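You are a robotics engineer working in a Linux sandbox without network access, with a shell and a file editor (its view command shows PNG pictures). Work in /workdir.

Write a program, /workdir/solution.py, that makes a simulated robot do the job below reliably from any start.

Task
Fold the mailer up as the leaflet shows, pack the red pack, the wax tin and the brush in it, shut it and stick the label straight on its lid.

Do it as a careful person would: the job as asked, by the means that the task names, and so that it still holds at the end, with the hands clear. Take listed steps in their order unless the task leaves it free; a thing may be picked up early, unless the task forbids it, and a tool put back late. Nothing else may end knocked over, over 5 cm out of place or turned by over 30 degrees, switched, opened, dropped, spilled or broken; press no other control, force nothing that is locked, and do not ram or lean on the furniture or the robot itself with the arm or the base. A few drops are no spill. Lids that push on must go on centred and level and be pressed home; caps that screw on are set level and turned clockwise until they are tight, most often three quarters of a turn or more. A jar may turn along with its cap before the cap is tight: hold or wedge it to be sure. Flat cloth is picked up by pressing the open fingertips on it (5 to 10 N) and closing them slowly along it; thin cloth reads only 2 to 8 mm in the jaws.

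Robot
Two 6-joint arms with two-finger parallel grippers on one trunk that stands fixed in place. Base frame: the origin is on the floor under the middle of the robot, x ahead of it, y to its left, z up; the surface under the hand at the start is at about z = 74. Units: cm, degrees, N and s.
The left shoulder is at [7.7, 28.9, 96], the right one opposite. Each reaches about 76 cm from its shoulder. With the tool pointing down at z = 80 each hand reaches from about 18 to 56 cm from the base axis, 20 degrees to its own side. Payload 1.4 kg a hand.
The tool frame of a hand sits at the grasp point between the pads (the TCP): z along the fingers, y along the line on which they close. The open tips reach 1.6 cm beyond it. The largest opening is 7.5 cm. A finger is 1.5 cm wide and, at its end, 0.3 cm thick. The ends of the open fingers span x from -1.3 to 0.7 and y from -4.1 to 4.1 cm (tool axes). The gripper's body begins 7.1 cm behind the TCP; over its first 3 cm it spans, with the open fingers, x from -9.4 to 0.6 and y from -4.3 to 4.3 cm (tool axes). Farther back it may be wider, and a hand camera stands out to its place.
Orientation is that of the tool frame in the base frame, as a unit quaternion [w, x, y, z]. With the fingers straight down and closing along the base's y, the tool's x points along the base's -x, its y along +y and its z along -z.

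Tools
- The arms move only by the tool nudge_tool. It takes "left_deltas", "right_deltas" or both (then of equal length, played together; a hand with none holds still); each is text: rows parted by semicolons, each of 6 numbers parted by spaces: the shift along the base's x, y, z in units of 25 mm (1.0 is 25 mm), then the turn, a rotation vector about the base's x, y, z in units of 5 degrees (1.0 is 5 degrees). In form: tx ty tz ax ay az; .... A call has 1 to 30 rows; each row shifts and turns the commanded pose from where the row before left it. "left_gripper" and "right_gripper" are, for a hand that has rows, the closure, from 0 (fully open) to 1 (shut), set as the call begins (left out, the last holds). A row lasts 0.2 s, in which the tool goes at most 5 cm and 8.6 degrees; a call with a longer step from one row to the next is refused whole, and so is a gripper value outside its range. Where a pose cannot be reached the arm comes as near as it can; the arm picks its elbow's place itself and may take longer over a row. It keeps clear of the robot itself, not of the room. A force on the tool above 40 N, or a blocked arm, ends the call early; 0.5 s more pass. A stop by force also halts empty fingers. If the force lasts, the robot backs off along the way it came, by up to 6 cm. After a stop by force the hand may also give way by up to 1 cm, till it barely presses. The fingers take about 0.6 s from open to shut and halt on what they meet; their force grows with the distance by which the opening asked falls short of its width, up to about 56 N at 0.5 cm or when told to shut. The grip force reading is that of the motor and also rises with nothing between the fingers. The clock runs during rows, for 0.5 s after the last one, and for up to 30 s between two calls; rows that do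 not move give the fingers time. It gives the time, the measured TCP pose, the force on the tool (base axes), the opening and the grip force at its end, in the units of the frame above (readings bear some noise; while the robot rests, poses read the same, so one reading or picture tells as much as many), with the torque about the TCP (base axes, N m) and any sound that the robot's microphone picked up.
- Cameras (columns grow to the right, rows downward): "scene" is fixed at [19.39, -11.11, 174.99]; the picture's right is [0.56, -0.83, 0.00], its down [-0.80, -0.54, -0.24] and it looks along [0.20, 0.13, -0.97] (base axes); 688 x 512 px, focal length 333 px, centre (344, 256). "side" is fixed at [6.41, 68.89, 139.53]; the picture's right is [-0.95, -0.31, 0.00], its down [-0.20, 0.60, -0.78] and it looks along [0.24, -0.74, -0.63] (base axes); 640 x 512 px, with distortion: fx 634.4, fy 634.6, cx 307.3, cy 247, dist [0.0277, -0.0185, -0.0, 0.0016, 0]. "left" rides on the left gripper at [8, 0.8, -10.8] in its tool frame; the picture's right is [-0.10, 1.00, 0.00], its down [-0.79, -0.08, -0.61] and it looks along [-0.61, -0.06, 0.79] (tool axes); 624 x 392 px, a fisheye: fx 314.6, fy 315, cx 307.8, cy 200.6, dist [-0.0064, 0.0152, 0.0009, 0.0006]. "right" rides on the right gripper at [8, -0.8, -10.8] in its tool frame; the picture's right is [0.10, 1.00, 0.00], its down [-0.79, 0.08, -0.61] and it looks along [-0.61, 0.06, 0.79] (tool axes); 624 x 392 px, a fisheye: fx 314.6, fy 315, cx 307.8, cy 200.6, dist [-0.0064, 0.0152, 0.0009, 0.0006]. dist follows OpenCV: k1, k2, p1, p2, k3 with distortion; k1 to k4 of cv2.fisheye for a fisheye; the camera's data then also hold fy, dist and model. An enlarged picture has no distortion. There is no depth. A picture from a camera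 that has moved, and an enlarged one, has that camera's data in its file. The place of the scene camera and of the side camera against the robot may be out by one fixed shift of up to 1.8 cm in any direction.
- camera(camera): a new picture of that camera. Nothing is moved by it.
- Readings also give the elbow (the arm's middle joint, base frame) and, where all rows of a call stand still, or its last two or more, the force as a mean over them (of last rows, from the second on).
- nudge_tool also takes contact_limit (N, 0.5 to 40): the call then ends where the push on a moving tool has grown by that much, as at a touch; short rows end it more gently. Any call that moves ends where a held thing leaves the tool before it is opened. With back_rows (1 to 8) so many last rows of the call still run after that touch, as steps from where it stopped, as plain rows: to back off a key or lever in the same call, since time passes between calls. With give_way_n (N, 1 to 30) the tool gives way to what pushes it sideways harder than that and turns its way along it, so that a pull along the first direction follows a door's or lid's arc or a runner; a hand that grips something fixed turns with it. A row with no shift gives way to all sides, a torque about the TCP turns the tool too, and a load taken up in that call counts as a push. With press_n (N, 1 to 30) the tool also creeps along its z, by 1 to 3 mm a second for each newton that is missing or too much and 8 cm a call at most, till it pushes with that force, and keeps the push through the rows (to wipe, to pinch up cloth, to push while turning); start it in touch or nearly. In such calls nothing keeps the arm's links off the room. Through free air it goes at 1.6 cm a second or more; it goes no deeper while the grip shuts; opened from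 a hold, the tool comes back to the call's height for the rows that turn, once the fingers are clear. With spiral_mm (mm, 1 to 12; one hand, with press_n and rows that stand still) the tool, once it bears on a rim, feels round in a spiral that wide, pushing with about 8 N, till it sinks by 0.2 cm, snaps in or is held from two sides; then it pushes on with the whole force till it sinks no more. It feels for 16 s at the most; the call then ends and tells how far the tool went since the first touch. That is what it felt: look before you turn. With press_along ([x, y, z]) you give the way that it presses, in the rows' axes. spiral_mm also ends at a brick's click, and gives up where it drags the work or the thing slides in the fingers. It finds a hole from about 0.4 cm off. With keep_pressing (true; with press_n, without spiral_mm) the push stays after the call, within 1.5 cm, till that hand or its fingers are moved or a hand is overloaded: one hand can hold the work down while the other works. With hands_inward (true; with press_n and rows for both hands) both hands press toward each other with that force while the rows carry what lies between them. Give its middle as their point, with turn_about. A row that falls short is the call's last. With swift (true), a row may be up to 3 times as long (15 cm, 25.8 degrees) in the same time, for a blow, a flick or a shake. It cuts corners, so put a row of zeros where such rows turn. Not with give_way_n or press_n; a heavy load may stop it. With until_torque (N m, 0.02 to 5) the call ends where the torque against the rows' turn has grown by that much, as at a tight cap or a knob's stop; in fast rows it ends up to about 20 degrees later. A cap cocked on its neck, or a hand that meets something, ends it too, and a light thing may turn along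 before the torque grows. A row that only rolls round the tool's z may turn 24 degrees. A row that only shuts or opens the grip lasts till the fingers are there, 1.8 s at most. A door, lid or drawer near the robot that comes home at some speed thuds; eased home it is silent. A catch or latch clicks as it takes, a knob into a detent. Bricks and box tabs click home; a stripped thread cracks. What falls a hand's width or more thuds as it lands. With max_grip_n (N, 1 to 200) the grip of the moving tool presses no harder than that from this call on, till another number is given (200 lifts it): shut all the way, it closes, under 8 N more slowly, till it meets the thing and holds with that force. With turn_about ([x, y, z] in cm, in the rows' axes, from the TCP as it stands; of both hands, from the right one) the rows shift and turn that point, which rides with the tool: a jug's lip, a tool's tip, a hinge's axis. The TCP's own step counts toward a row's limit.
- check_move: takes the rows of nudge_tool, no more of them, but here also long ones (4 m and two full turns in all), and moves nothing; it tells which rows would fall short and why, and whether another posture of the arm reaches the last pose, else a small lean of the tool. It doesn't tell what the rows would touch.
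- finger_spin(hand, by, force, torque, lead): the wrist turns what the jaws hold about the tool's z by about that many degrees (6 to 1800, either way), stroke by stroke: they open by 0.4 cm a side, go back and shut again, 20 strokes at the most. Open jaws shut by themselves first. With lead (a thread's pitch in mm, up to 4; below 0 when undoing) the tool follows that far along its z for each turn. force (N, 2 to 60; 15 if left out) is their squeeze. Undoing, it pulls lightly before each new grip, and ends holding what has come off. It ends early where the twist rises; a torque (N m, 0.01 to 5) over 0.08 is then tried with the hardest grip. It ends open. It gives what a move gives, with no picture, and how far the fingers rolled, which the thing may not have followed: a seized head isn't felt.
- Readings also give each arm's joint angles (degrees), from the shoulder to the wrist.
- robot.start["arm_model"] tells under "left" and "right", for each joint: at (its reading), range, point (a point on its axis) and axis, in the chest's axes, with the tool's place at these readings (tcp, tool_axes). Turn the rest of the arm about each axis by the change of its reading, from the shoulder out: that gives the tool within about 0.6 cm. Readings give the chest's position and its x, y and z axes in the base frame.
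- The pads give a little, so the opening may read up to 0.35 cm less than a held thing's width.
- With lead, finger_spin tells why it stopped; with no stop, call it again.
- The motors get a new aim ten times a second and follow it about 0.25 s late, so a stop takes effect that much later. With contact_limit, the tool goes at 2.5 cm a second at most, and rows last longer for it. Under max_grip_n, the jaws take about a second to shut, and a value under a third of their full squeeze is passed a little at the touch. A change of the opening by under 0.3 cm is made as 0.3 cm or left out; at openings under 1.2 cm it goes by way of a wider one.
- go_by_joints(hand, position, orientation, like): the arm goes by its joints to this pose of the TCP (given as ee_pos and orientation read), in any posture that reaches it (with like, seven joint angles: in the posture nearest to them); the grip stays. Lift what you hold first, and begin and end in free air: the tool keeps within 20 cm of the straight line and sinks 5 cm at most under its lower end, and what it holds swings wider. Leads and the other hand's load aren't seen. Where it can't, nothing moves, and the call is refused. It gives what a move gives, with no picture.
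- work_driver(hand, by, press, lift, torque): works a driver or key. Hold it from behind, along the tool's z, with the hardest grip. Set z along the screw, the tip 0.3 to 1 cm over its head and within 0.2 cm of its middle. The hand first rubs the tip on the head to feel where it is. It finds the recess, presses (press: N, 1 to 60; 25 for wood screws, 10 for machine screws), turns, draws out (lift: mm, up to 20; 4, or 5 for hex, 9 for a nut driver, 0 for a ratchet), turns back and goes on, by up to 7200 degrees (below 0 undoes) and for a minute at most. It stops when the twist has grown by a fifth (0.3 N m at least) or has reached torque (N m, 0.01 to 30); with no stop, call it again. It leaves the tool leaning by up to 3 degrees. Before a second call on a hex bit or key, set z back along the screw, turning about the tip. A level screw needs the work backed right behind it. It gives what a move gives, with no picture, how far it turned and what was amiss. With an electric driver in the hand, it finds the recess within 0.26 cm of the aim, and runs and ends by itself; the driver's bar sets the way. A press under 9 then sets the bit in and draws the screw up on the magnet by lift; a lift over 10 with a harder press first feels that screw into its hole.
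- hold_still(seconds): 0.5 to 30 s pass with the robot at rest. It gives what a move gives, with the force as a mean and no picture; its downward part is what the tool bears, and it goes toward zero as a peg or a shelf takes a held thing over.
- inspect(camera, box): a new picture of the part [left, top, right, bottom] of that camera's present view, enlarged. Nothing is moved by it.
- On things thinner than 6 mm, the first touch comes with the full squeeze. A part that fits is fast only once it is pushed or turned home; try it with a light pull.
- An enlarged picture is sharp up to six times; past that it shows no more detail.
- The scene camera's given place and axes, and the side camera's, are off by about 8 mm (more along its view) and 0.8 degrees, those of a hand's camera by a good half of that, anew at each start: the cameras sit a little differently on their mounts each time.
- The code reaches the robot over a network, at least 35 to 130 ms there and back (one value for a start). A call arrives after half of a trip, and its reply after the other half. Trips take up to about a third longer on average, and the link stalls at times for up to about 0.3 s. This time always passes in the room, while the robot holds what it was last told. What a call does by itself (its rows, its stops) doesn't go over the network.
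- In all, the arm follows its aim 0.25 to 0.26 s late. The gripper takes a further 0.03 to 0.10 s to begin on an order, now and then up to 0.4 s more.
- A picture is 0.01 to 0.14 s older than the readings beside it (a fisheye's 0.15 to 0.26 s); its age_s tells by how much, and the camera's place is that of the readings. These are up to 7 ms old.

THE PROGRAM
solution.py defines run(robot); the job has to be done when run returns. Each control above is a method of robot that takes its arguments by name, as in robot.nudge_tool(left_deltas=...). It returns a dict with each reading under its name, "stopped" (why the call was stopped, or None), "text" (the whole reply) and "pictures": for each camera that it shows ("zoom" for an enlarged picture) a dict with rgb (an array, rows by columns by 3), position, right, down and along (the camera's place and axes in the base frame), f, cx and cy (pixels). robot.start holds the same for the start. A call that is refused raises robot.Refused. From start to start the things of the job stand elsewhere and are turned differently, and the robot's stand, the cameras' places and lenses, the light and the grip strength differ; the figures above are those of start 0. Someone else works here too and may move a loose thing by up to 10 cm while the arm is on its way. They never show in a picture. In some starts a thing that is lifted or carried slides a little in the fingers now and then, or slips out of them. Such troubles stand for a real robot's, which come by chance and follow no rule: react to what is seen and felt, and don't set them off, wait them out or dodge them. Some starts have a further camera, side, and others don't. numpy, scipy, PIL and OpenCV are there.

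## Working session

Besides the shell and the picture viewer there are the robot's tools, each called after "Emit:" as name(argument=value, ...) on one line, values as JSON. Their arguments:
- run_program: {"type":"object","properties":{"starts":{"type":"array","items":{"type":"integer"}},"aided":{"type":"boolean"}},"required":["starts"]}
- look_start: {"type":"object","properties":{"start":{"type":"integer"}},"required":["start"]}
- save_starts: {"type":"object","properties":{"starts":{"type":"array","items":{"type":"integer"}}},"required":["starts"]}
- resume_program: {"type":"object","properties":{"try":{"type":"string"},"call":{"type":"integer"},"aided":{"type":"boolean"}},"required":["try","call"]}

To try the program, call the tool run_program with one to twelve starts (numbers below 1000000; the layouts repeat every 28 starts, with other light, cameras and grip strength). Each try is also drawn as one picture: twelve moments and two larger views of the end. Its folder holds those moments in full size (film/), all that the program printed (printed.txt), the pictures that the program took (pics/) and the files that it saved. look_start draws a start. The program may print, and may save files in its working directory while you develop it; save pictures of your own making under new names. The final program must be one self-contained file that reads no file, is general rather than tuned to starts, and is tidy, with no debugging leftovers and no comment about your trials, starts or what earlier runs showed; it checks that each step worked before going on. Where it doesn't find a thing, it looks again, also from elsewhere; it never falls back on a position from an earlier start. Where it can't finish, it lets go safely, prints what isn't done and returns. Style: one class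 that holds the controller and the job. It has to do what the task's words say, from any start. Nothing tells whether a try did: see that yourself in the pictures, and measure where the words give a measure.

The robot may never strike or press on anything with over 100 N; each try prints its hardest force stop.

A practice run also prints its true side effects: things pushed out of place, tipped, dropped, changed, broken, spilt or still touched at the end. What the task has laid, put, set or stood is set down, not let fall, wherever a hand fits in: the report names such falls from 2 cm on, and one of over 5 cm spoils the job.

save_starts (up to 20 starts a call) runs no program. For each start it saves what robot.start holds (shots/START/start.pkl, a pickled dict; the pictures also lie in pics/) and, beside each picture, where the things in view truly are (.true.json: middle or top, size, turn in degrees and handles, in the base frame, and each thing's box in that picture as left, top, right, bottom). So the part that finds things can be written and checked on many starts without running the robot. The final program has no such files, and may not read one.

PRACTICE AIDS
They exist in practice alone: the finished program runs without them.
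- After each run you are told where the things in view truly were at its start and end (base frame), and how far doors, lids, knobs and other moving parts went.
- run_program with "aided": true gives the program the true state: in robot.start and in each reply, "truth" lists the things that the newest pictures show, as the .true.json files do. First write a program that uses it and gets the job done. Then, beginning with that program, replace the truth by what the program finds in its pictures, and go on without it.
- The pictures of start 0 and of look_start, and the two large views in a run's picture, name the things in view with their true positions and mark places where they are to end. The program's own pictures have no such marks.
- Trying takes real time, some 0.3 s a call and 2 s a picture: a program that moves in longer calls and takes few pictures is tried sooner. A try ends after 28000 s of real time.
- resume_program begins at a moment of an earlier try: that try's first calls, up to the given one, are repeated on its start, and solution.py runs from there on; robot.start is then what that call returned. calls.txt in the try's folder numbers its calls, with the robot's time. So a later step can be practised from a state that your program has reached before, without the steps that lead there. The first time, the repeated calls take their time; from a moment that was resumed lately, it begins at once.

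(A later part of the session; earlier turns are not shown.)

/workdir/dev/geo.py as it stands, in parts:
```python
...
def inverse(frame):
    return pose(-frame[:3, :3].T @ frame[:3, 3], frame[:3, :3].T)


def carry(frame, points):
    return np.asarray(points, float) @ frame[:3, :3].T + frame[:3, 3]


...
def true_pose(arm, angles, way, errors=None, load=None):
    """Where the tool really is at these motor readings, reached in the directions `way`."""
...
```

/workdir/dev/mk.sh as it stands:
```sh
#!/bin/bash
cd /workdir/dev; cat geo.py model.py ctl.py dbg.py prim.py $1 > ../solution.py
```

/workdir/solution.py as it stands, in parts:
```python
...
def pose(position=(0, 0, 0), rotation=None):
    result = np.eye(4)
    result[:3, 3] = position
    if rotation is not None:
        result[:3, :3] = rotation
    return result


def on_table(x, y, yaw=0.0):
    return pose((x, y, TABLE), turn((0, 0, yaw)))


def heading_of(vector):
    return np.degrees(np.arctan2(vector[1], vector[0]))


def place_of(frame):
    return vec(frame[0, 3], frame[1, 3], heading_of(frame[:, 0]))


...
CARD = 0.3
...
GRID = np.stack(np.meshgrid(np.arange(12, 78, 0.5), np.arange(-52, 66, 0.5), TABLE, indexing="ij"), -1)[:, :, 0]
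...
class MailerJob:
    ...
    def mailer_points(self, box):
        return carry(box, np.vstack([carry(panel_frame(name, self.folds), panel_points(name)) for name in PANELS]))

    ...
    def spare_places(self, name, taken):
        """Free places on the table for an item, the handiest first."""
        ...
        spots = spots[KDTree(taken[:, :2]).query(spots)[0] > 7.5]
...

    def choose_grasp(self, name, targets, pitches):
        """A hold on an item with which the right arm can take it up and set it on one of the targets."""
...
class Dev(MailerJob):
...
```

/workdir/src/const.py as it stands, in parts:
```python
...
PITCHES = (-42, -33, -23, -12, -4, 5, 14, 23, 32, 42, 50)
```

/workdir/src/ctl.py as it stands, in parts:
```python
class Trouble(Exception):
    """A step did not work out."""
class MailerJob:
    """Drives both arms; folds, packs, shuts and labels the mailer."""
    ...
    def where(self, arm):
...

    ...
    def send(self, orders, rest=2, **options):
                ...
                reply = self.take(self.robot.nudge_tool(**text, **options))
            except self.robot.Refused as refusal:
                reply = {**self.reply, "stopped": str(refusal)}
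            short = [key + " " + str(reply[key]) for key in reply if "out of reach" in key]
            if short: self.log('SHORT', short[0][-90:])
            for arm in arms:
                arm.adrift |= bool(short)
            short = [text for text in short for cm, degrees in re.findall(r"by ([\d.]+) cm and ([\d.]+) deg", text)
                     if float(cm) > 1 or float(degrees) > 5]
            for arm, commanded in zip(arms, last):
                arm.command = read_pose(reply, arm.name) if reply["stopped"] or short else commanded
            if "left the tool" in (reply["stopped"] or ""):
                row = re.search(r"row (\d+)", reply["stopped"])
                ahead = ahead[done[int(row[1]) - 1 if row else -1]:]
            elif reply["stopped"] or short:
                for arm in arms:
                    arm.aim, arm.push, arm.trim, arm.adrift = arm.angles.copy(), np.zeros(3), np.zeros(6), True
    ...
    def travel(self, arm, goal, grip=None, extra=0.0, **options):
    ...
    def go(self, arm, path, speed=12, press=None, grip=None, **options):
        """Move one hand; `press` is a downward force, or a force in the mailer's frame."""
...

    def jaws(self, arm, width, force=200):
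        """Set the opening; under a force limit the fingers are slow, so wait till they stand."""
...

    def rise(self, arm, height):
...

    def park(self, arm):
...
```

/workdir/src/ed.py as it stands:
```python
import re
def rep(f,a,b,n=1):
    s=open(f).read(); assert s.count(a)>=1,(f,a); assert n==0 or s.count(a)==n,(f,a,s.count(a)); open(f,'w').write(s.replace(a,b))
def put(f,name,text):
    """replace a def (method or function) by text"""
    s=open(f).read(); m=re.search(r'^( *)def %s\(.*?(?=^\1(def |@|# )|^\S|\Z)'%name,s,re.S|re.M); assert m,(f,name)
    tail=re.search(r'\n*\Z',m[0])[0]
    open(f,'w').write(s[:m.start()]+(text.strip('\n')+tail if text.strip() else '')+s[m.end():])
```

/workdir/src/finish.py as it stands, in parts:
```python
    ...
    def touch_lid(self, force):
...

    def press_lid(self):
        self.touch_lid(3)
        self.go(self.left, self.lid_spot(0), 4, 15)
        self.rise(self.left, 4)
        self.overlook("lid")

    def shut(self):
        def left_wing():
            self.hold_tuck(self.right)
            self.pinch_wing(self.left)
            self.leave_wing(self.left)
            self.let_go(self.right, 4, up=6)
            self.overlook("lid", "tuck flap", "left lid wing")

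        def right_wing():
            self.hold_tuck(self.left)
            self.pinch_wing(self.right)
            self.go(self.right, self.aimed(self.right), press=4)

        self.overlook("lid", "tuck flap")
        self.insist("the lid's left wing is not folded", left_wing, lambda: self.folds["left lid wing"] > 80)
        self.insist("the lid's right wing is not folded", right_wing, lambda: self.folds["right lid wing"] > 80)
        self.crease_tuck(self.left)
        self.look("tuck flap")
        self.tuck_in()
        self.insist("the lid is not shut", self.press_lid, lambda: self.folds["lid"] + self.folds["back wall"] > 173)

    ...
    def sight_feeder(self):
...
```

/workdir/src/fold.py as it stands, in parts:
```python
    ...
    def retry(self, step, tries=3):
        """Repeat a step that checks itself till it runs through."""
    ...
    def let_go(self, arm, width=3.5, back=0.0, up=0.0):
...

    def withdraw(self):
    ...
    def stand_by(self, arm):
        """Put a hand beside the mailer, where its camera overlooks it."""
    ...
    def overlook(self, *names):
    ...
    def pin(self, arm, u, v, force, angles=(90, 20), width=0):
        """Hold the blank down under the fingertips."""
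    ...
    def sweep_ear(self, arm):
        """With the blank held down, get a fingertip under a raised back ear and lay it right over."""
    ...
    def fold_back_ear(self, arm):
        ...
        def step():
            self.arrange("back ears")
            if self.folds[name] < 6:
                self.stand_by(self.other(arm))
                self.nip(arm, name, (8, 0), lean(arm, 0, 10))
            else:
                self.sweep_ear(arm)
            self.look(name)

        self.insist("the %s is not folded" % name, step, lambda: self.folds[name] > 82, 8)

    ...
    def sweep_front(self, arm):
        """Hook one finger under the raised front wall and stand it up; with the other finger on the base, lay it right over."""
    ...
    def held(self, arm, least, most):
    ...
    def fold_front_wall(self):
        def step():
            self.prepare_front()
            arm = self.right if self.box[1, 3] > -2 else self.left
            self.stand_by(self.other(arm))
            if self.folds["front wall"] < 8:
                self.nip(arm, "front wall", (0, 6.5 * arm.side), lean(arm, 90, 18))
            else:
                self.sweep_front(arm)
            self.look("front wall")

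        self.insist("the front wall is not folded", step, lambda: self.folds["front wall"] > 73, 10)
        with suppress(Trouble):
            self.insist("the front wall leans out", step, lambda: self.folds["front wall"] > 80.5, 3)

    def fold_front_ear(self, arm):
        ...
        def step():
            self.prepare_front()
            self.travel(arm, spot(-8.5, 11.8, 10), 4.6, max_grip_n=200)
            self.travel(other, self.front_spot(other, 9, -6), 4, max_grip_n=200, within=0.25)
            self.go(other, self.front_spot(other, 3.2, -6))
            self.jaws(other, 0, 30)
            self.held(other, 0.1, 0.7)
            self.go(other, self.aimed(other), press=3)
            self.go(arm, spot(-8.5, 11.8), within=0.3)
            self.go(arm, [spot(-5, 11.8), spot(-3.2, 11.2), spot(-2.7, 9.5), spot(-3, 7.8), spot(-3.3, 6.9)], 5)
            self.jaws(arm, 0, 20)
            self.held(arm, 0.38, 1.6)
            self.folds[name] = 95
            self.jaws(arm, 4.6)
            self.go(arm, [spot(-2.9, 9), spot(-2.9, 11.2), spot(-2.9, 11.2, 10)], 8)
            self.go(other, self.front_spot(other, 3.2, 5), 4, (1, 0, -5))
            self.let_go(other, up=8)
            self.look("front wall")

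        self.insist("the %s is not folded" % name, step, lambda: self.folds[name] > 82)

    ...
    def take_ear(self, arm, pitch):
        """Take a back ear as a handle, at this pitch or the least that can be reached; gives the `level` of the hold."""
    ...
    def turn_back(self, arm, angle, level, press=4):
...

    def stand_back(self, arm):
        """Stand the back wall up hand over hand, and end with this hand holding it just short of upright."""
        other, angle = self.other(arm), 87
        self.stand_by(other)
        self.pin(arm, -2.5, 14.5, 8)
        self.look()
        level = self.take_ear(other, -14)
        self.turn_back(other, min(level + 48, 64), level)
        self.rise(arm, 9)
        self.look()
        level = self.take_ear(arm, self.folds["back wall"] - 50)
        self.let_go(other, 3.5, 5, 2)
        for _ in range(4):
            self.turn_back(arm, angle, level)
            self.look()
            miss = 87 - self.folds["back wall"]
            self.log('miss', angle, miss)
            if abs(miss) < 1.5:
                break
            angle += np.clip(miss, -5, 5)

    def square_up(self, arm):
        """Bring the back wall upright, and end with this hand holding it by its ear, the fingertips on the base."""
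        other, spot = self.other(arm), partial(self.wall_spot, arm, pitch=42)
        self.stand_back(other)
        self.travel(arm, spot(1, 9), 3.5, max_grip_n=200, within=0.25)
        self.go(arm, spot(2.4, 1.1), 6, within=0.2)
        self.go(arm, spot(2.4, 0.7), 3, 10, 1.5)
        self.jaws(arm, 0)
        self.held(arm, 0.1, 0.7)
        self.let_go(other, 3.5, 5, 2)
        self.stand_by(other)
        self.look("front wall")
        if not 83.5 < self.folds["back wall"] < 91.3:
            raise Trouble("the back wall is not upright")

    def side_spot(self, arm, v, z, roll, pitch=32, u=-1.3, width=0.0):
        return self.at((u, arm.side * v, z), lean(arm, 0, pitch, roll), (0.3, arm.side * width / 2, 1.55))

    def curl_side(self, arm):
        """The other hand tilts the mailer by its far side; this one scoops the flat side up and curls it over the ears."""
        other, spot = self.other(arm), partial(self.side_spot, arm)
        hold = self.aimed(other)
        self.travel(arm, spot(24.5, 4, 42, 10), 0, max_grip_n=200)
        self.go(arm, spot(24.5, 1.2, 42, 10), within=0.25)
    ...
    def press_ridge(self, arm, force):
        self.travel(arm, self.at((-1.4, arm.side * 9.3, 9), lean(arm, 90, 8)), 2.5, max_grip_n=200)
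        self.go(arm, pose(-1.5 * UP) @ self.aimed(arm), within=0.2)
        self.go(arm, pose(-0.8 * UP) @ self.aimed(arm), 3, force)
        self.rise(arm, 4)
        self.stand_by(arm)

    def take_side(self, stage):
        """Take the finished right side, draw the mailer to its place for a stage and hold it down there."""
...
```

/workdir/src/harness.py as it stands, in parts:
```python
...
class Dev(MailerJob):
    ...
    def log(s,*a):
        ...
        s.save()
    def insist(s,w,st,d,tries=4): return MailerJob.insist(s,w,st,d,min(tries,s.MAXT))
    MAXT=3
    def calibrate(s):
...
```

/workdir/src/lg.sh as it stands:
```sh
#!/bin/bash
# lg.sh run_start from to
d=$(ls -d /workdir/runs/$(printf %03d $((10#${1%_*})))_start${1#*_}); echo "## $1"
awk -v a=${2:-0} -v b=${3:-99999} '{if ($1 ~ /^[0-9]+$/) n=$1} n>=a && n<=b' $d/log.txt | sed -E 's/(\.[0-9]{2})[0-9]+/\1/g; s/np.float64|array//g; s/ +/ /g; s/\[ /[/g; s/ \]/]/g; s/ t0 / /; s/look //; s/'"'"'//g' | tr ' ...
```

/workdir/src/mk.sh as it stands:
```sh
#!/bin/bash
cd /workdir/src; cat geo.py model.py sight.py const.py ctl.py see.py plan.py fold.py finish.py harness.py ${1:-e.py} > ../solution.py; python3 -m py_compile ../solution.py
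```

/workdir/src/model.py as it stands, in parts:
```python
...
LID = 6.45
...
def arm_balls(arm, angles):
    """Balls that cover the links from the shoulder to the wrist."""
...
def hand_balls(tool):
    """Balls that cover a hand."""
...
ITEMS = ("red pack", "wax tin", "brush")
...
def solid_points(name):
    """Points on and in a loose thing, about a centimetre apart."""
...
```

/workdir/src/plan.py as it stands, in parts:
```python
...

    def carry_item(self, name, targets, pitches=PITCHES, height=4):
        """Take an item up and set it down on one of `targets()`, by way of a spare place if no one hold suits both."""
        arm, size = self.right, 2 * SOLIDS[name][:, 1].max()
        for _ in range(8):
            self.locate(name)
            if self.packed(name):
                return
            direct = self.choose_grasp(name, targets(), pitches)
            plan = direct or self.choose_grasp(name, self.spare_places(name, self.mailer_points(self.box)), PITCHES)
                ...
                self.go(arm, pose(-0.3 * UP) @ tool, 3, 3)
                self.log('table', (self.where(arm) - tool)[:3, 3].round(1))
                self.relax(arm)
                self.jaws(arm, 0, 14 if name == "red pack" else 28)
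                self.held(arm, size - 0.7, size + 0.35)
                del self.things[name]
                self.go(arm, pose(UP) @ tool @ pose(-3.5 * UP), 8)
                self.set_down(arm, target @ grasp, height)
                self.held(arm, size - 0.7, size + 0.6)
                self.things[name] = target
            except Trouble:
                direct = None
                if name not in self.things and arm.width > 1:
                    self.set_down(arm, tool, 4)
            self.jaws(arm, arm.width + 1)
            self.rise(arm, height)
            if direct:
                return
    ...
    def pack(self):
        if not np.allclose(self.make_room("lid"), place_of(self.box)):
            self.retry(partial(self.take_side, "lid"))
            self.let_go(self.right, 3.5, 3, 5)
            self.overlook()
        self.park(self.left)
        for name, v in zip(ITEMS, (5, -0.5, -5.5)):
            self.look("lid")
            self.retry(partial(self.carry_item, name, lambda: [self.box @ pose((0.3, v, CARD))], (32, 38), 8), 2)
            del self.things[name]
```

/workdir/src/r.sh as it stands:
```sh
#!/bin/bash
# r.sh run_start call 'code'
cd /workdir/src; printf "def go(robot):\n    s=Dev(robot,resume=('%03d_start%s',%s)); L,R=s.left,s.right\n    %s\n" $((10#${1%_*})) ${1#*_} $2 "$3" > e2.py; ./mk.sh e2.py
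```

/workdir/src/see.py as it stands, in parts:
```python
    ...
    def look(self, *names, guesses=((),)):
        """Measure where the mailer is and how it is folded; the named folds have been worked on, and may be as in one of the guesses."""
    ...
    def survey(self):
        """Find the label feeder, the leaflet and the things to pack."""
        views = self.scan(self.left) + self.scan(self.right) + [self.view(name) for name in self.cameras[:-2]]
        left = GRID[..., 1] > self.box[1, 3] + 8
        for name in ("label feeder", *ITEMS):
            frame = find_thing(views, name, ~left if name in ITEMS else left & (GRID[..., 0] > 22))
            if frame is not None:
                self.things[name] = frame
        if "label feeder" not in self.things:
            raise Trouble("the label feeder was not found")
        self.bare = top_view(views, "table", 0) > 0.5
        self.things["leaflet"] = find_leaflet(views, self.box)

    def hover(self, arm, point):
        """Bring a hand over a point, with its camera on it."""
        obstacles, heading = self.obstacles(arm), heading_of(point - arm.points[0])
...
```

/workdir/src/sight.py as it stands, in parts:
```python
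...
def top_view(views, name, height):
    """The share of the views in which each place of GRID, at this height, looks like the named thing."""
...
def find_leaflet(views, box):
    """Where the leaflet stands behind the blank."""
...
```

```bash
cd /workdir/src && cat > p_.py <<'E'
from ed import *
rep('ctl.py','float(degrees) > 5]','float(degrees) > 12]')
rep('see.py','''        self.things["leaflet"] = find_leaflet(views, self.box)
''','''        self.things["leaflet"] = find_leaflet(views, self.box)
        self.sight_feeder()
        self.park(self.left)
''')
put('fold.py','insist','''
    def insist(self, name, least, step, tries, *loose):
        """Repeat a step till the named fold is over `least` degrees; the `loose` folds are measured anew after each try."""
        for _ in range(tries):
            if self.folds[name] > least:
                return
            try:
                step()
            except Trouble:
                self.withdraw()
            self.retry(partial(self.look, *loose))
        if self.folds[name] <= least:
            raise Trouble("the %s is not folded" % name)
''')
rep('fold.py','''                self.sweep_ear(arm)
            self.look(name)

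        self.insist("the %s is not folded" % name, step, lambda: self.folds[name] > 82, 8)''','''                self.sweep_ear(arm)

        self.insist(name, 82, step, 8, name)''')
rep('fold.py','''                self.sweep_front(arm)
            self.look("front wall")

        self.insist("the front wall is not folded", step, lambda: self.folds["front wall"] > 73, 10)
        with suppress(Trouble):
            self.insist("the front wall leans out", step, lambda: self.folds["front wall"] > 80.5, 3)''','''                self.sweep_front(arm)

        self.insist("front wall", 73, step, 10, "front wall")
        with suppress(Trouble):
            self.insist("front wall", 80.5, step, 3, "front wall")''')
rep('fold.py','''            self.let_go(other, up=8)
            self.look("front wall")

        self.insist("the %s is not folded" % name, step, lambda: self.folds[name] > 82)''','''            self.let_go(other, up=8)

        self.insist(name, 82, step, 4, "front wall")''')
put('fold.py','stand_back','''
    def stand_back(self, arm, angle):
        """Stand the back wall up hand over hand, and end with this hand holding it at an angle."""
        other = self.other(arm)
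        self.stand_by(other)
        self.pin(arm, -2.5, 14.5, 8)
        self.look()
        level = self.take_ear(other, -14)
        self.turn_back(other, min(level + 48, 64), level)
        self.rise(arm, 9)
        self.look()
        level = self.take_ear(arm, self.folds["back wall"] - 50)
        self.let_go(other, 3.5, 5, 2)
        self.turn_back(arm, angle, level)
        self.look()
        self.log('miss', angle, 0)
        self.folds["back wall"] = 87
''')
put('fold.py','square_up','''
    def square_up(self, arm):
        """Bring the back wall just short of upright, and end with this hand holding it by its ear, the fingertips on the base."""
        other, spot, angle = self.other(arm), partial(self.wall_spot, arm, pitch=42), 88
        for slack in (2.4, 3, 4.5):
            self.stand_back(other, angle)
            self.travel(arm, spot(1, 9), 3.5, max_grip_n=200, within=0.25)
            self.go(arm, spot(2.4, 1.1), 6, within=0.2)
            self.go(arm, spot(2.4, 0.7), 3, 10, 1.5)
            self.jaws(arm, 0)
            self.held(arm, 0.1, 0.7)
            self.let_go(other, 3.5, 5, 2)
            self.stand_by(other)
            self.look("front wall")
            miss = 86 - self.folds["back wall"]
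            if abs(miss) < slack:
                return
            self.log('redo', miss)
            angle += np.clip(0.6 * miss, -2.5, 2.5)
            self.withdraw()
            self.look()
        raise Trouble("the back wall is not upright")
''')
put('finish.py','press_lid','''
    def press_lid(self):
        """Press the lid home; the fingertips feel whether it is down, the cameras see whether it springs up again."""
        self.touch_lid(3)
        self.go(self.left, self.lid_spot(0), 4, 14)
        gap = carry(inverse(self.box) @ self.where(self.left), (0.3, 0, 1.55))[2] - LID
        self.log('gap', gap)
        self.rise(self.left, 4)
        self.overlook("lid")
        if gap > 0.8 or self.folds["lid"] < 66:
            raise Trouble("the lid is not shut")
        self.folds["lid"] = 90
        self.look()
''')
rep('finish.py','''        self.rise(arm, 4)
        self.overlook("lid")

    def lid_spot''','''        self.rise(arm, 1.5)

    def lid_spot''')
rep('finish.py','''            self.overlook("lid", "tuck flap", "left lid wing")

        def right_wing():
''','''            self.stand_by(self.left)
            self.stand_by(self.right)

        def right_wing():
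            self.overlook("lid", "tuck flap")
''')
rep('finish.py','''        self.insist("the lid's left wing is not folded", left_wing, lambda: self.folds["left lid wing"] > 80)
        self.insist("the lid's right wing is not folded", right_wing, lambda: self.folds["right lid wing"] > 80)
''','''        self.insist("left lid wing", 80, left_wing, 4, "lid", "tuck flap", "left lid wing")
        self.retry(right_wing, 4)
''')
rep('finish.py','''        self.insist("the lid is not shut", self.press_lid, lambda: self.folds["lid"] + self.folds["back wall"] > 173)''','''        self.retry(self.press_lid)''')
rep('harness.py','''    def insist(s,w,st,d,tries=4): return MailerJob.insist(s,w,st,d,min(tries,s.MAXT))
''','')
E
python3 p_.py; sed -n 120,160p model.py; cat lib.py; ./lg.sh 128_18 720 860 | cut -c1-1500
```

```text
                      balls(carry(tool, block((-4.4, 0, 3, 6, 9), 0, -12)), 2.8)])


def room(arm, angles, width, obstacles, first=0):
    """How far an arm at these angles is from the nearest of the obstacles, given as balls."""
    tool = true_pose(arm, angles, 0.0)
    links = arm_balls(arm, angles)[6:]
    gap = (cdist(links[:, :3], obstacles[:, :3]) - links[:, 3:] - obstacles[:, 3]).min()
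    near = obstacles[np.linalg.norm(obstacles[:, :3] - carry(tool, (-1, 0, -9)), axis=1) - obstacles[:, 3] < 18]
    if len(near):
        gap = min(gap, (hand_gaps(arm.side, tool, width, near[:, :3], first) - near[:, 3]).min())
    return min(gap, hand_corners(arm.side, tool, width, first)[:, 2].min() - TABLE, 4.0)


CHEST = block((16.5, 13), np.arange(-42, 42, 1.5), (79.2, 81.5, 84, 86.2))
ITEMS = ("red pack", "wax tin", "brush")
LABEL = block((-4.25, 4.25), (-2.5, 2.5), 0)
LABEL_SEAT = pose((-4.05, 0, 7.5))
# Corner points of the loose things, each in a frame on the table under its middle, and their foot's middle for the leaflet.
TIN_RIM = 1.0
SOLIDS = {
    "red pack": block((-3.1, 3.1), (-2.25, 2.25), (0, 1.7)),
    "wax tin": np.array([(*2.5 * cos_sin(angle), z) for angle in range(0, 360, 20) for z in (0, 1.7)]),
    "brush": np.vstack([block((-3.5, 3.5), (-1.7, 1.7), (0, 1.0)), block((-3.1, 3.1), (-1.4, 1.4), 1.8)]),
    "label feeder": block((-5.9, 5.9), (-6, 6), (0, 7.5)),
    "leaflet": np.vstack([block(0, (-20, 20), 0), block(12, (-20, 20), 26.5)]),
}


@lru_cache(None)
def solid_points(name):
    """Points on and in a loose thing, about a centimetre apart."""
    corners = SOLIDS[name]
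    if name == "leaflet":
        return np.linspace(np.linspace(*corners[:2], 25), np.linspace(*corners[2:], 25), 18).reshape(-1, 3)
    grid = block(*(np.linspace(low, high, int(high - low) + 1) for low, high in zip(corners.min(0), corners.max(0))))
    faces = ConvexHull(corners).equations
    return np.vstack([corners, grid[np.abs((grid @ faces[:, :3].T + faces[:, 3]).max(1)) < 0.3]])
import pickle,sys,time,glob
for f in('geo','model','sight','const'): exec(open(f'/workdir/src/{f}.py').read())
sys.path.append('/workdir/dev'); from u import mont
np.set_printoptions(precision=2,suppress=True,linewidth=200)
def rundir(r): 
    a=str(r).split('_'); return sorted(glob.glob('/workdir/runs/%s_start%s'%('*' if a[0]=='l' else '%03d'%int(a[0]),a[1] if a[1:] else '*')))[-1]
def recs(r):
    f=open(rundir(r)+'/views.pkl','rb'); o=[]
    while f.peek(1): o.append(pickle.load(f))
    return o
def mk(d):
    p=dict(d['picture']); p['rgb']=cv2.imdecode(p['rgb'],1)[...,::-1].copy(); v=make_view(p,d['camera'])
    v.seen*=np.unpackbits(d['seen'])[:v.card.size].reshape(v.card.shape); v.card*=np.maximum(v.seen,(v.card>0)&(v.red>.45)); v.d=d; return v
def draw(v,box=None,folds=None,ev=False):
    d=v.d; im=v.picture['rgb'].copy() if ev is False else np.repeat((np.clip(v.card if ev is True else ev,-1,1)*127+128).astype(np.uint8)[...,None],3,2)
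    box=d['box'] if box is None else box
    if box is not None:
        for q in project(v.picture,v.camera,carry(box,mailer_rims(d['folds'] if folds is None else folds)[:,0])): cv2.circle(im,tuple(np.clip(q,-9,999).round().astype(int)),1,(255,0,255))
    cv2.putText(im,'%d %s'%(d['n'],d['name']),(5,25),0,.9,(255,255,0),2); return im
def show(ims,n=3,k=.7): mont(ims,'/workdir/tmp/a.png',n,k)
## 128_18
727 curled 0.0 0.86 [41.2 -13.1 -11.2] LIW=29 LOW=88 LWT=98|743 held left 1.7|744 squeezed 1.46|748 no click 0.88 0.86 [41.6 -13.7 -12.2] LFE=90 LIW=108 LWT=72|752 held left 1.4|753 squeezed 0.92|755 SOUND heard: click, click|762 [41.5 -13.3 -12.2] BW=89 FW=89 LIW=99 LWT=80 s0.82|769 [41.5 -13.3 -12.2] s0.81|769 DONE folding the mailer|772 held right 0.86|777 [38.5 -4.2 -1.2] |785 [38.5 -4.1 -1.2] |789 [38.5 -4.1 -1.2] L?5/-1|793 there red pack 0.92 [0. -0.1]|795 table [-0.1 -0. -0.4]|798 held right 4.45|803 held right 4.45|809 there red pack 0.92 [0.1 -0.1]|811 table [0. 0.1 -0.3]|814 held right 4.42|818 held right 4.42|824 there red pack 0.92 [0.1 -0.1]|826 table [0.1 -0. -0.3]|829 held right 4.43|833 held right 4.43|839 there red pack 0.92 [0. 0.]|841 table [0.2 -0. -0.3]|844 held right 4.43|848 held right 4.43|855 there red pack 0.93 [0.2 0.]|857 table [0.1 0. -0.3]|860 held right 4.45|
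```

```bash
cd /workdir/src && ./mk.sh && cat > off.py <<'E'
import sys,os,warnings; warnings.simplefilter('ignore')
os.makedirs('/workdir/tmp/off',exist_ok=True); os.chdir('/workdir/tmp/off')
exec(open('/workdir/solution.py').read())
def load(r,n):
    a=r.split('_'); d='%03d_start%s'%(int(a[0]),a[1])
    return Dev(SimpleNamespace(start=pickle.load(open('/workdir/runs/%s/start.pkl'%d,'rb'))),resume=(d,n))
E
cat > t22.py <<'E'
exec(open('/workdir/src/off.py').read())
s=load('128_18',789); S=pickle.load(open('/workdir/runs/128_start18/state789.pkl','rb')); s.left.angles=S['arms']['left'].angles
print({n:place_of(f).round() for n,f in s.things.items()})
name='red pack'; T=[s.box @ pose((0.3, 5, CARD))]
sp=s.spare_places(name,s.mailer_points(s.box)); P={tuple(p[:2,3]) for p in sp}; print(len(sp))
B=ndimage.minimum_filter(s.bare, 17)
for i in range(100,15,-4):
    row=''
    for j in range(84,-1,-4):
        spot=GRID[i,j,:2]; s.things[name]=on_table(*spot, heading_of(spot - s.right.points[0, :2]))
        ok=s.choose_grasp(name,T,(32,38)) is not None
        row+=('S' if tuple(spot) in P else 'b' if B[i,j] else '.' if s.bare[i,j] else '#')+('+' if ok else ' ')
    print(GRID[i,0,0],row)
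print(GRID[0,84,1])
E
python3 t22.py
```

```text
{'label feeder': array([42., 30., 36.]), 'leaflet': array([ 62., -10.,  -5.]), 'wax tin': array([ 52., -46., -19.]), 'brush': array([ 62., -46., -16.]), 'red pack': array([ 20., -34., -16.])}
60
62.0 . . . . . # # # . . .+b b .+.+# .+. b+b b+b 
60.0 .+.+.+.+.+.+.+.+.+.+.+b+b+.+.+# . .+b+b b b+
58.0 b b+b+.+.+.+.+.+.+.+b+b+b+.+.+#+.+.+b+b+b b+
56.0 b b b+b+b+b+b+b+b+b+b+b+b+.+.+#+. .+b+b+b+b+
54.0 . S S S+b+b+b+b+b+b+b+b+b+.+.+# .+. b+b+b+b+
52.0 . . . .+.+S+S+S+S+S+S+S+S+.+.+# . .+b+b+b b 
50.0 . . . . . b+b+S+S+S+S+S+S+.+.+#+.+.+b+b b+b 
48.0 # # # . . . .+.+.+S+S+S+S+.+.+#+.+.+b+b+b b+
46.0 # # # . . . .+.+.+.+.+.+.+.+.+#+.+.+.+.+.+.+
44.0 # # # . . # # .+.+.+.+.+.+.+.+#+.+.+.+.+.+.+
42.0 # # # . # # . #+.+.+.+#+.+.+.+#+.+.+.+.+#+#+
40.0 # # # # #+#+#+#+.+.+.+#+#+#+#+#+.+.+.+#+#+#+
38.0 # # # # #+#+#+.+.+.+.+.+#+#+.+#+.+.+.+#+#+#+
36.0 # # # # #+.+.+.+.+.+.+.+.+.+.+#+.+.+.+#+#+#+
34.0 # # # # .+.+.+.+.+.+.+.+.+.+.+#+.+.+#+#+#+#+
32.0 # #+#+.+. . . . # # . . . . . # . . #+#+#+#+
30.0 # # # # . . . . # # # . . . . # . . # # # # 
28.0 # # # # # . . . # # . . . . . # . # # # # # 
26.0 # # # # # . . # . . . . . . . # . # # # # # 
24.0 # # # # # # . . . . . . S . . # . # # # # # 
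22.0 # # # # # # # # # . . b b . . # . # # # # # 
20.0 # # # # # # # # # . . b b . . # . # # # # # 
-10.0
```

```bash
cd /workdir/src && cat > p_.py <<'E'
from ed import *
rep('see.py','''        self.bare = top_view(views, "table", 0) > 0.5
''','''        loose = [self.mailer_points(self.box)] + [carry(self.things[name], solid_points(name)) for name in ITEMS if name in self.things]
        self.bare = (top_view(views, "table", 0) > 0.5) | (KDTree(np.vstack(loose)).query(GRID)[0] < 2)
''')
E
python3 p_.py; grep -n "red pack\|wax tin\|brush" /workdir/runs/128_start12/*.txt | grep -v "log.txt" | head; ./lg.sh 128_12 460 540 | cut -c1-1500;  ./lg.sh 128_17 640 900 | cut -c1-1800; ls /workdir/runs/128_start12 | grep -v state
```

```text
## 128_12
464 [41.5 0.6 3.4] FW=89 LIW=99 LWT=80|471 [41.5 0.6 3.4] |471 DONE folding the mailer|474 held right 0.87|479 [38.3 -3.7 -1.6] t1 |487 [38.3 -3.7 -0.6] RIW=98 RWT=82|491 [38.3 -3.7 -0.6] |495 there red pack 0.92 [0.1 0.]|497 table [-0.4 0. -0.2]|500 held right 4.41|505 held right 4.41|510 [37.9 -2.7 -3.6] |514 there wax tin 0.75 [-0.1 0.]|516 table [-0.2 0. -0.1]|519 held right 4.9|524 held right 4.87|529 [38. -2.6 -3.6] |536 there brush 0.58 [0.9 -0.5]|538 table [-0.3 0. -0.4]|
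## 128_17
644 l0 [-0.4 -0.3 0.5] 7.04 0.48 [40.8 -6.4 8.] L=52 TF=89|650 [40.7 -6.4 8.] TF=45|650 held right 0.48|654 [40.7 -6.4 8.] |662 l0 [0. 0.5 0.2] 7.04 0.48 [40.7 -6.5 8.] TF=115|665 l6 [0.4 0.7 0.3] 7.04 0.48 [40.9 -6.6 7.] L=57|668 l12 [0.5 0.7 0.2] 7.04 0.48 [41. -6.6 7.] L=64|671 l18 [0.5 0.7 0.2] 7.04 0.48 [41.1 -6.6 6.] L=70|677 [41. -6.5 6.] t1 TF=104 TF?99/104|691 [40.6 -6.4 4.] L=91 RLW=103 TF=88|691 DONE shutting it|693 label plan left 1 15 60 40 [40.65 -6.24 4.47]|698 under 4.0 1.79 [40.6 -6.4 4.] |702 pinched 0.02 1.79 [40.6 -6.4 4.] |707 peeled 0.02 1.79 [40.6 -6.4 4.] |708 SHORT arm can row 19 (row 19: the arm would meet the other arm; short by 1.6 cm and 1.0 degrees)| Trouble left hand out of reach, approached as far as the arm can row 19 (row 19: the arm would meet the othe send|708 STOP 54.0 96.0 [label, retry, step, lay_label, travel]|710 SHORT e arm can row 1 (row 1: the arm would meet the other arm; short by 2.3 cm and 2.0 degrees)| Trouble left hand out of reach, approached as far as the arm can row 1 (row 1: the arm would meet the other send|710 STOP 54.0 96.0 [label, retry, step, lay_label, travel]|712 SHORT e arm can row 1 (row 1: the arm would meet the other arm; short by 2.4 cm and 2.0 degrees)| Trouble left hand out of reach, approached as far as the arm can row 1 (row 1: the arm would meet the other send|712 STOP 54.0 96.0 [label, retry, step, lay_label, travel]|714 SHORT e arm can row 1 (row 1: the arm would meet the other arm; short by 0.4 cm and 1.0 degrees)|725 [40.6 -6.4 4.] |731 label plan left -1 0 50 40 [42. -5. -24.]|743 slid [42. -3.76 -24.]|748 [42.2 -3.8 -14.] RIW=88 RWT=91|748 label plan left -1 -15 68 40 [42.34 -3.7 -13.88]|758 under 4.03 0.0 [42.2 -3.8 -14.] |762 pinched 0.02 0.0 [42.2 -3.8 -14.] |767 peeled 0.02 0.0 [42.2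 -3.8 -1
calls.txt
film
film.png
log.txt
pics
printed.txt
solution.py
start.pkl
views.pkl
```

```bash
cd /workdir/src && cat > p_.py <<'E'
from ed import *
rep('plan.py','def carry_item(self, name, targets, pitches=PITCHES, height=4):','def carry_item(self, name, targets, pitches=PITCHES, height=4, aside=0.0):')
rep('plan.py','''                self.held(arm, size - 0.7, size + 0.6)
''','''                if direct and aside:
                    self.go(arm, target @ pose((0, aside, 0.1)) @ grasp, 3)
                self.held(arm, size - 0.7, size + 0.6)
''')
rep('plan.py','for name, v in zip(ITEMS, (5, -0.5, -5.5)):','for name, v, aside in zip(ITEMS, (4.6, -1.8, -5.3), (0, 1.4, 0)):')
rep('plan.py','(32, 38), 8), 2)','(32, 38), 8, aside), 2)')
rep('finish.py','''        self.stand_by(self.right)
        if arm is self.right:
''','''        self.park(self.right)
        if arm is self.right:
''')
rep('finish.py','''        with suppress(Trouble):
            self.look()
        for _ in range(3):''','''        for step in (partial(self.stand_by, other), self.look):
            with suppress(Trouble):
                step()
        for _ in range(3):''')
E
python3 p_.py; ./r.sh 128_17 691 's.retry(s.press_lid); s.label()'; sed -n 70,80p geo.py
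```

```text
def lean(arm, yaw=0.0, pitch=0.0, roll=0.0):
    """A hand pointing down, pitched forward, then rolled and turned toward the robot's middle."""
    return turn((0, 0, -arm.side * yaw)) @ turn((-arm.side * roll, 0, 0)) @ turn((0, -pitch, 0)) @ np.diag([-1.0, 1, -1])


def label_hold(dip, skew, flip):
    """A hand on the faces of a label's end: dipped, skewed within the label's plane, and with its camera to one side."""
    return turn((0, dip, 0)) @ turn((0, 0, skew)) @ turn((90 * flip, 0, 0)) @ turn((0, 90, 0))


def about(point, degrees):
```

Emit:
resume_program(try="128_start17", call=691, aided=true)

```text
start 17: the program ran to its end; ended at 1405 s after 170 calls; force stops 1, the hardest at 45 N; side effects: none; picture: runs/129_start17/film.png
truly, at the start (base frame, cm): mailer middle [32.8, 17.3, 74.1], turned -73.0 degrees; red pack middle [42.9, -16.6, 74.8], turned 66.0 degrees; mailer inside top [33.2, 17.4, 74.3], turned -73.0 degrees; wax tin middle [50.8, -2.6, 74.8], turned -151.0 degrees; brush middle [51.4, -17.9, 74.9], turned 176.0 degrees; label middle [46.1, 45.8, 81.5], turned -92.0 degrees; mailer left outer wall middle [29.1, 29.7, 74.1], turned to -0.0 degrees (shut 90.0, open 0.0); mailer left wall top middle [28.1, 33.1, 74.1], turned to 0.0 degrees (shut 90.0, open 0.0); mailer left front ear middle [21.1, 26.3, 74.1], turned to -0.0 degrees (shut 90.0, open 0.0); mailer left back ear middle [37.6, 31.3, 74.1], turned to 0.0 degrees (shut 90.0, open 0.0); mailer left inner wall middle [27.1, 36.4, 74.1], turned to 0.0 degrees (shut 90.0, open 0.0); mailer front wall middle [24.4, 14.8, 74.1], turned to 0.0 degrees (shut 90.0, open 0.0); mailer back wall middle [41.3, 19.9, 74.1], turned to -0.0 degrees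 (shut 90.0, open 0.0); mailer left lid wing middle [46.4, 32.9, 74.1], turned to 0.0 degrees (shut 90.0, open 0.0); mailer lid middle [49.5, 22.4, 74.1], turned to -0.0 degrees (shut 90.0, open 0.0); mailer right outer wall middle [36.6, 4.9, 74.1], turned to -0.0 degrees (shut 90.0, open 0.0)
truly, at the end (base frame, cm): mailer middle [44.4, -5.1, 74.1], turned -123.0 degrees; red pack middle [46.6, -1.1, 75.1], turned 60.0 degrees; wax tin middle [44.7, -5.1, 76.0], turned 141.0 degrees; brush middle [41.8, -9.1, 75.2], turned 55.0 degrees; label middle [44.9, -4.8, 80.4], turned -123.0 degrees; mailer lid middle [44.4, -5.1, 80.2], turned to 91.3 degrees (shut 90.0, open 0.0); mailer back wall middle [49.1, -8.2, 77.3], turned to 91.1 degrees (shut 90.0, open 0.0); mailer right wall top middle [39.2, -13.1, 80.4], turned to 92.8 degrees (shut 90.0, open 0.0); mailer right lid wing middle [40.0, -12.0, 78.0], turned to 103.2 degrees (shut 90.0, open 0.0); mailer left wall top middle [49.7, 2.8, 80.4], turned to 93.0 degrees (shut 90.0, open 0.0); mailer tuck flap middle [39.9, -2.1, 77.2], turned to 88.3 degrees (shut 90.0, open 0.0); mailer front wall middle [39.7, -2.0, 77.3], turned to 89.3 degrees (shut 90.0, open 0.0); mailer left lid wing middle [49.1, 1.8, 77.9], turned to 97.5 degrees (shut 90.0, open 0.0); mailer right inner wall middle [39.4, -12.7, 77.3], turned to 86.5 degrees (shut 90.0, open 0.0); mailer right back ear middle [41.7, -14.7, 77.1], turned to 89.5 degrees (shut 90.0, open 0.0); mailer right outer wall middle [39.0, -13.3, 77.3], turned to 89.6 degrees (shut 90.0, open 0.0)
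truly, parts that move: mailer left outer wall turns from 90 (shut) to 0 (open) degrees: -0 at the start, -0 to 90.5 on the way, 89.6 at the end; mailer left wall top turns from 90 (shut) to 0 (open) degrees: 0 at the start, 0 to 99.5 on the way, 93 at the end; mailer left front ear turns from 90 (shut) to 0 (open) degrees: -0 at the start, -44.3 to 172 on the way, 89.5 at the end; mailer left back ear turns from 90 (shut) to 0 (open) degrees: 0 at the start, 0 to 172 on the way, 89.5 at the end; mailer left inner wall turns from 90 (shut) to 0 (open) degrees: 0 at the start, 0 to 100.2 on the way, 86.4 at the end; mailer front wall turns from 90 (shut) to 0 (open) degrees: 0 at the start, 0 to 151 on the way, 89.3 at the end; mailer back wall turns from 90 (shut) to 0 (open) degrees: -0 at the start, -0.1 to 91.2 on the way, 91.1 at the end; mailer left lid wing turns from 90 (shut) to 0 (open) degrees: 0 at the start, 0 to 172 on the way, 97.5 at the end
{'nudge_tool': 215.4, 'go_by_joints': 8.7, 'inspect': 5.0, 'camera': 20.1, 'tr': 4} 12
```

```bash
cd /workdir/src && ./lg.sh 129_17 | sed -E 's/\{name[^}]*\}/T/g' | cut -c1-3000
```

```text
## 129_17
694 gap -0.44|702 [40.5 -6.3 4.] |705 [40.5 -6.3 4.] |707 label plan left 1 15 60 40 [40.62 -6.2 4.39]|712 under 4.0 7.5 [40.5 -6.3 4.] |716 pinched 0.05 7.5 [40.5 -6.3 4.] |721 peeled 0.05 7.5 [40.5 -6.3 4.] |726 [40.5 -6.3 4.] s0.83|731 air -1.50 [4.59 -0.79 8.78] T [40.72 -6.14 4.35]|738 SHORT e arm can row 8 (row 8: the arm would meet the other arm; short by 0.4 cm and 0.0 degrees)|739 SHORT e arm can row 1 (row 1: the arm would meet the other arm; short by 0.3 cm and 0.0 degrees)|741 left it 1.45 0.0 [40.5 -6.3 4.] |743 SHORT e arm can row 1 (row 1: the arm would meet the other arm; short by 1.7 cm and 5.0 degrees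)| Trouble left hand out of reach, approached as far as the arm can row 1 (row 1: the arm would meet the other send|743 STOP 60.0 72.0 [retry, step, lay_label, stand_by, travel]|745 SHORT e arm can row 4 (row 4: the arm would meet the other arm; short by 1.2 cm and 3.0 degrees)| Trouble left hand out of reach, approached as far as the arm can row 4 (row 4: the arm would meet the other send|745 STOP 80.0 72.0 [retry, step, lay_label, stand_by, travel]| Trouble no clear way for the left arm to [41. 14. 93.] travel|749 SHORT e arm can row 1 (row 1: the arm would meet the other arm; short by 2.5 cm and 2.0 degrees)| Trouble left hand out of reach, approached as far as the arm can row 1 (row 1: the arm would meet the other send|749 STOP 80.0 72.0 [withdraw, <lambda>, let_go, go, move]|759 [40.7 -6.3 4.] |765 label plan left -1 15 60 40 [42. -5. -34.]|777 slid [42. -3.77 -34.]|782 [43.2 -4.7 -33.] LIW=86 LWT=93 RIW=86 RWT=93|782 label plan left -1 15 60 40 [43.38 -4.67 -33.21]|795 under 4.0 7.47 [43.2 -4.7 -33.] |799 pinched 0.0 7.47 [43.2 -4.7 -33.] |804 peeled 0.0 7.47 [43.2 -4.7 -33.] |809 [43.2 -4.7 -33.] |813 air 7.50 [4.36 -0.35 9.26] T [43.39 -4.43 -33.35]|815 air 6.01 [4.26 -0.46 10.09] T [43.39 -4.43 -33.35]|817 air 6.01 [4.26 -0.46 10.09] T [43.39 -4.43 -33.35]|829 left it 1.4 0.0 [43.2 -4.7 -33.] |835 [43.2 -4.7 -33.] |861 label [0.18 0.3 -2.27] T [43.15 -4.57 -33.13]|
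```

View /workdir/runs/129_start17/film.png

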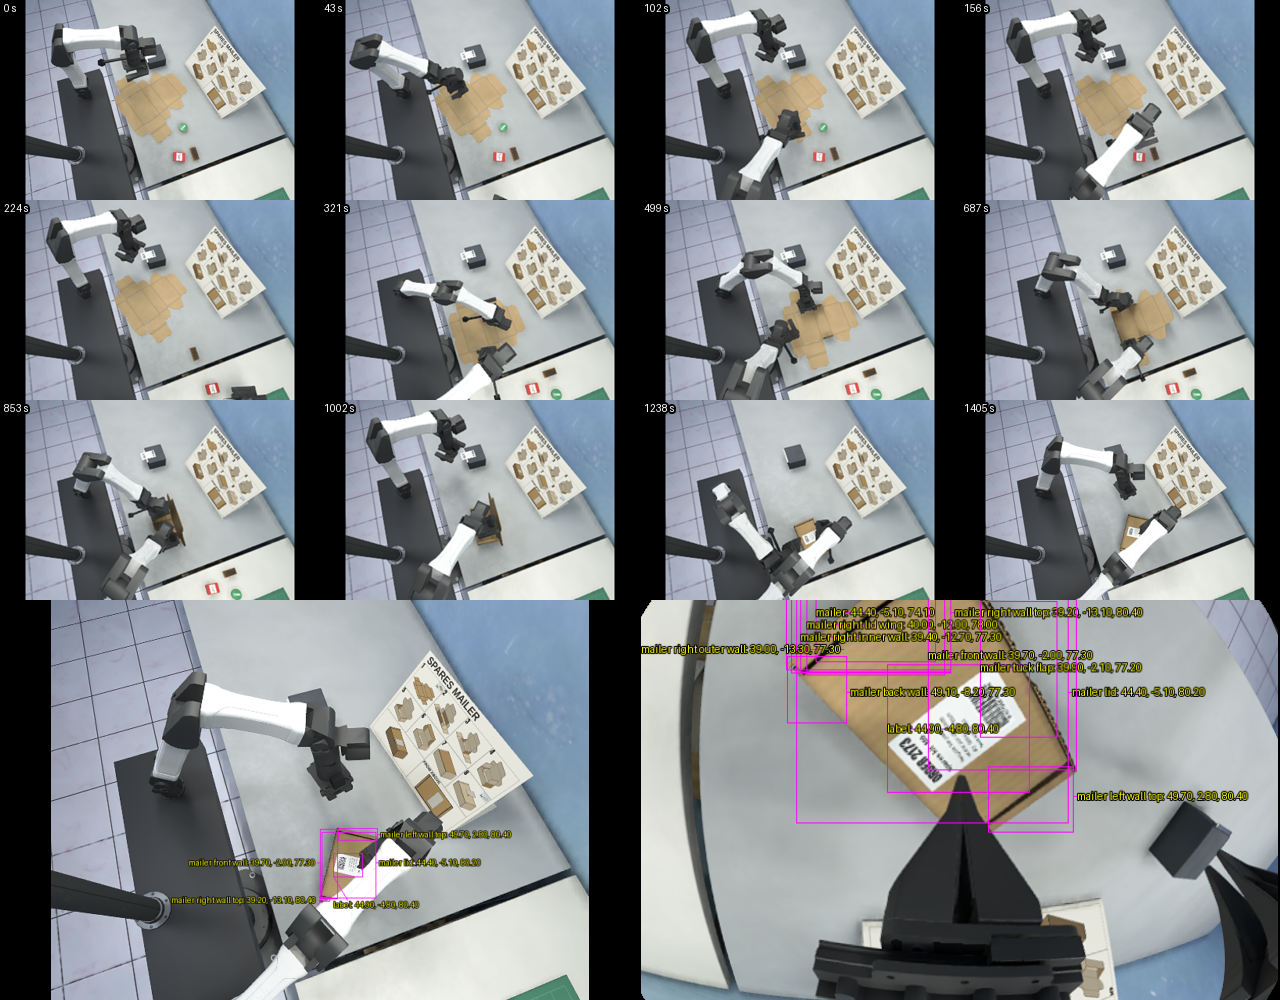

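```bash
cd /workdir/src && cat > t22.py <<'E'
exec(open('/workdir/src/off.py').read())
import re
for d in sorted(glob.glob('/workdir/runs/1[12]?_start*')):
  if not os.path.exists(d+'/log.txt'): continue
  for l in open(d+'/log.txt'):
    if ' left it' in l:
        S=pickle.load(open(d+'/state%s.pkl'%l.split()[0],'rb')); L,R=S['arms'].values()
        A,B=[np.vstack([arm_balls(a,a.angles),hand_balls(true_pose(a,a.angles,0))]) for a in (L,R)]
        D=cdist(A[:,:3],B[:,:3])-A[:,3:]-B[:,3]; i,j=np.unravel_index(D.argmin(),D.shape); E=D[:16,:16]; k,m=np.unravel_index(E.argmin(),E.shape)
        print(d[-11:],l.split()[0],'%.1f'%D.min(),i,j,'links %.1f'%E.min(),k,m,A[k,:3].round(),B[m,:3].round(),L.angles.round())
E
python3 t22.py
```

```text
/119_start3 784 5.7 23 21 links 10.3 13 4 [ 20.  -5. 102.] [ 23. -22. 109.] [ 68.  37. 104.  17. 131. -40.]
120_start19 942 4.4 22 23 links 25.3 14 11 [24. 11. 97.] [ 41. -16. 108.] [ 46.  19. 145. -38.  96. 111.]
128_start12 714 5.4 23 21 links 12.2 14 3 [17. -5. 99.] [ 19. -24. 106.] [ 72.  31. 115.  -3. 132. -33.]
128_start17 785 4.6 22 23 links 23.6 14 11 [22. 11. 97.] [ 40. -14. 108.] [ 50.  17. 147. -36. 103. 114.]
128_start17 887 4.5 22 23 links 20.0 14 10 [23.  6. 99.] [ 37. -17. 110.] [ 54.  20. 134. -18. 123. 113.]
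128_start17 971 4.5 22 23 links 20.0 14 10 [23.  6. 99.] [ 37. -17. 110.] [ 54.  20. 134. -18. 123. 113.]
/128_start2 877 4.3 23 21 links 8.5 13 4 [ 20.  -8. 102.] [ 22. -23. 111.] [ 70.  41.  96.  19. 135. -31.]
128_start20 758 4.9 23 21 links 14.5 14 3 [19. -3. 99.] [ 18. -24. 107.] [ 69.  29. 119.  -3. 130. -32.]
129_start17 741 1.8 23 23 links 2.4 13 3 [ 24. -16. 101.] [ 19. -24. 106.] [ 69.  61.  60.  58. 141.  -7.]
129_start17 829 4.7 22 23 links 23.4 14 14 [26. 12. 98.] [ 45. -13. 102.] [ 43.  17. 143. -32.  97.  98.]
```

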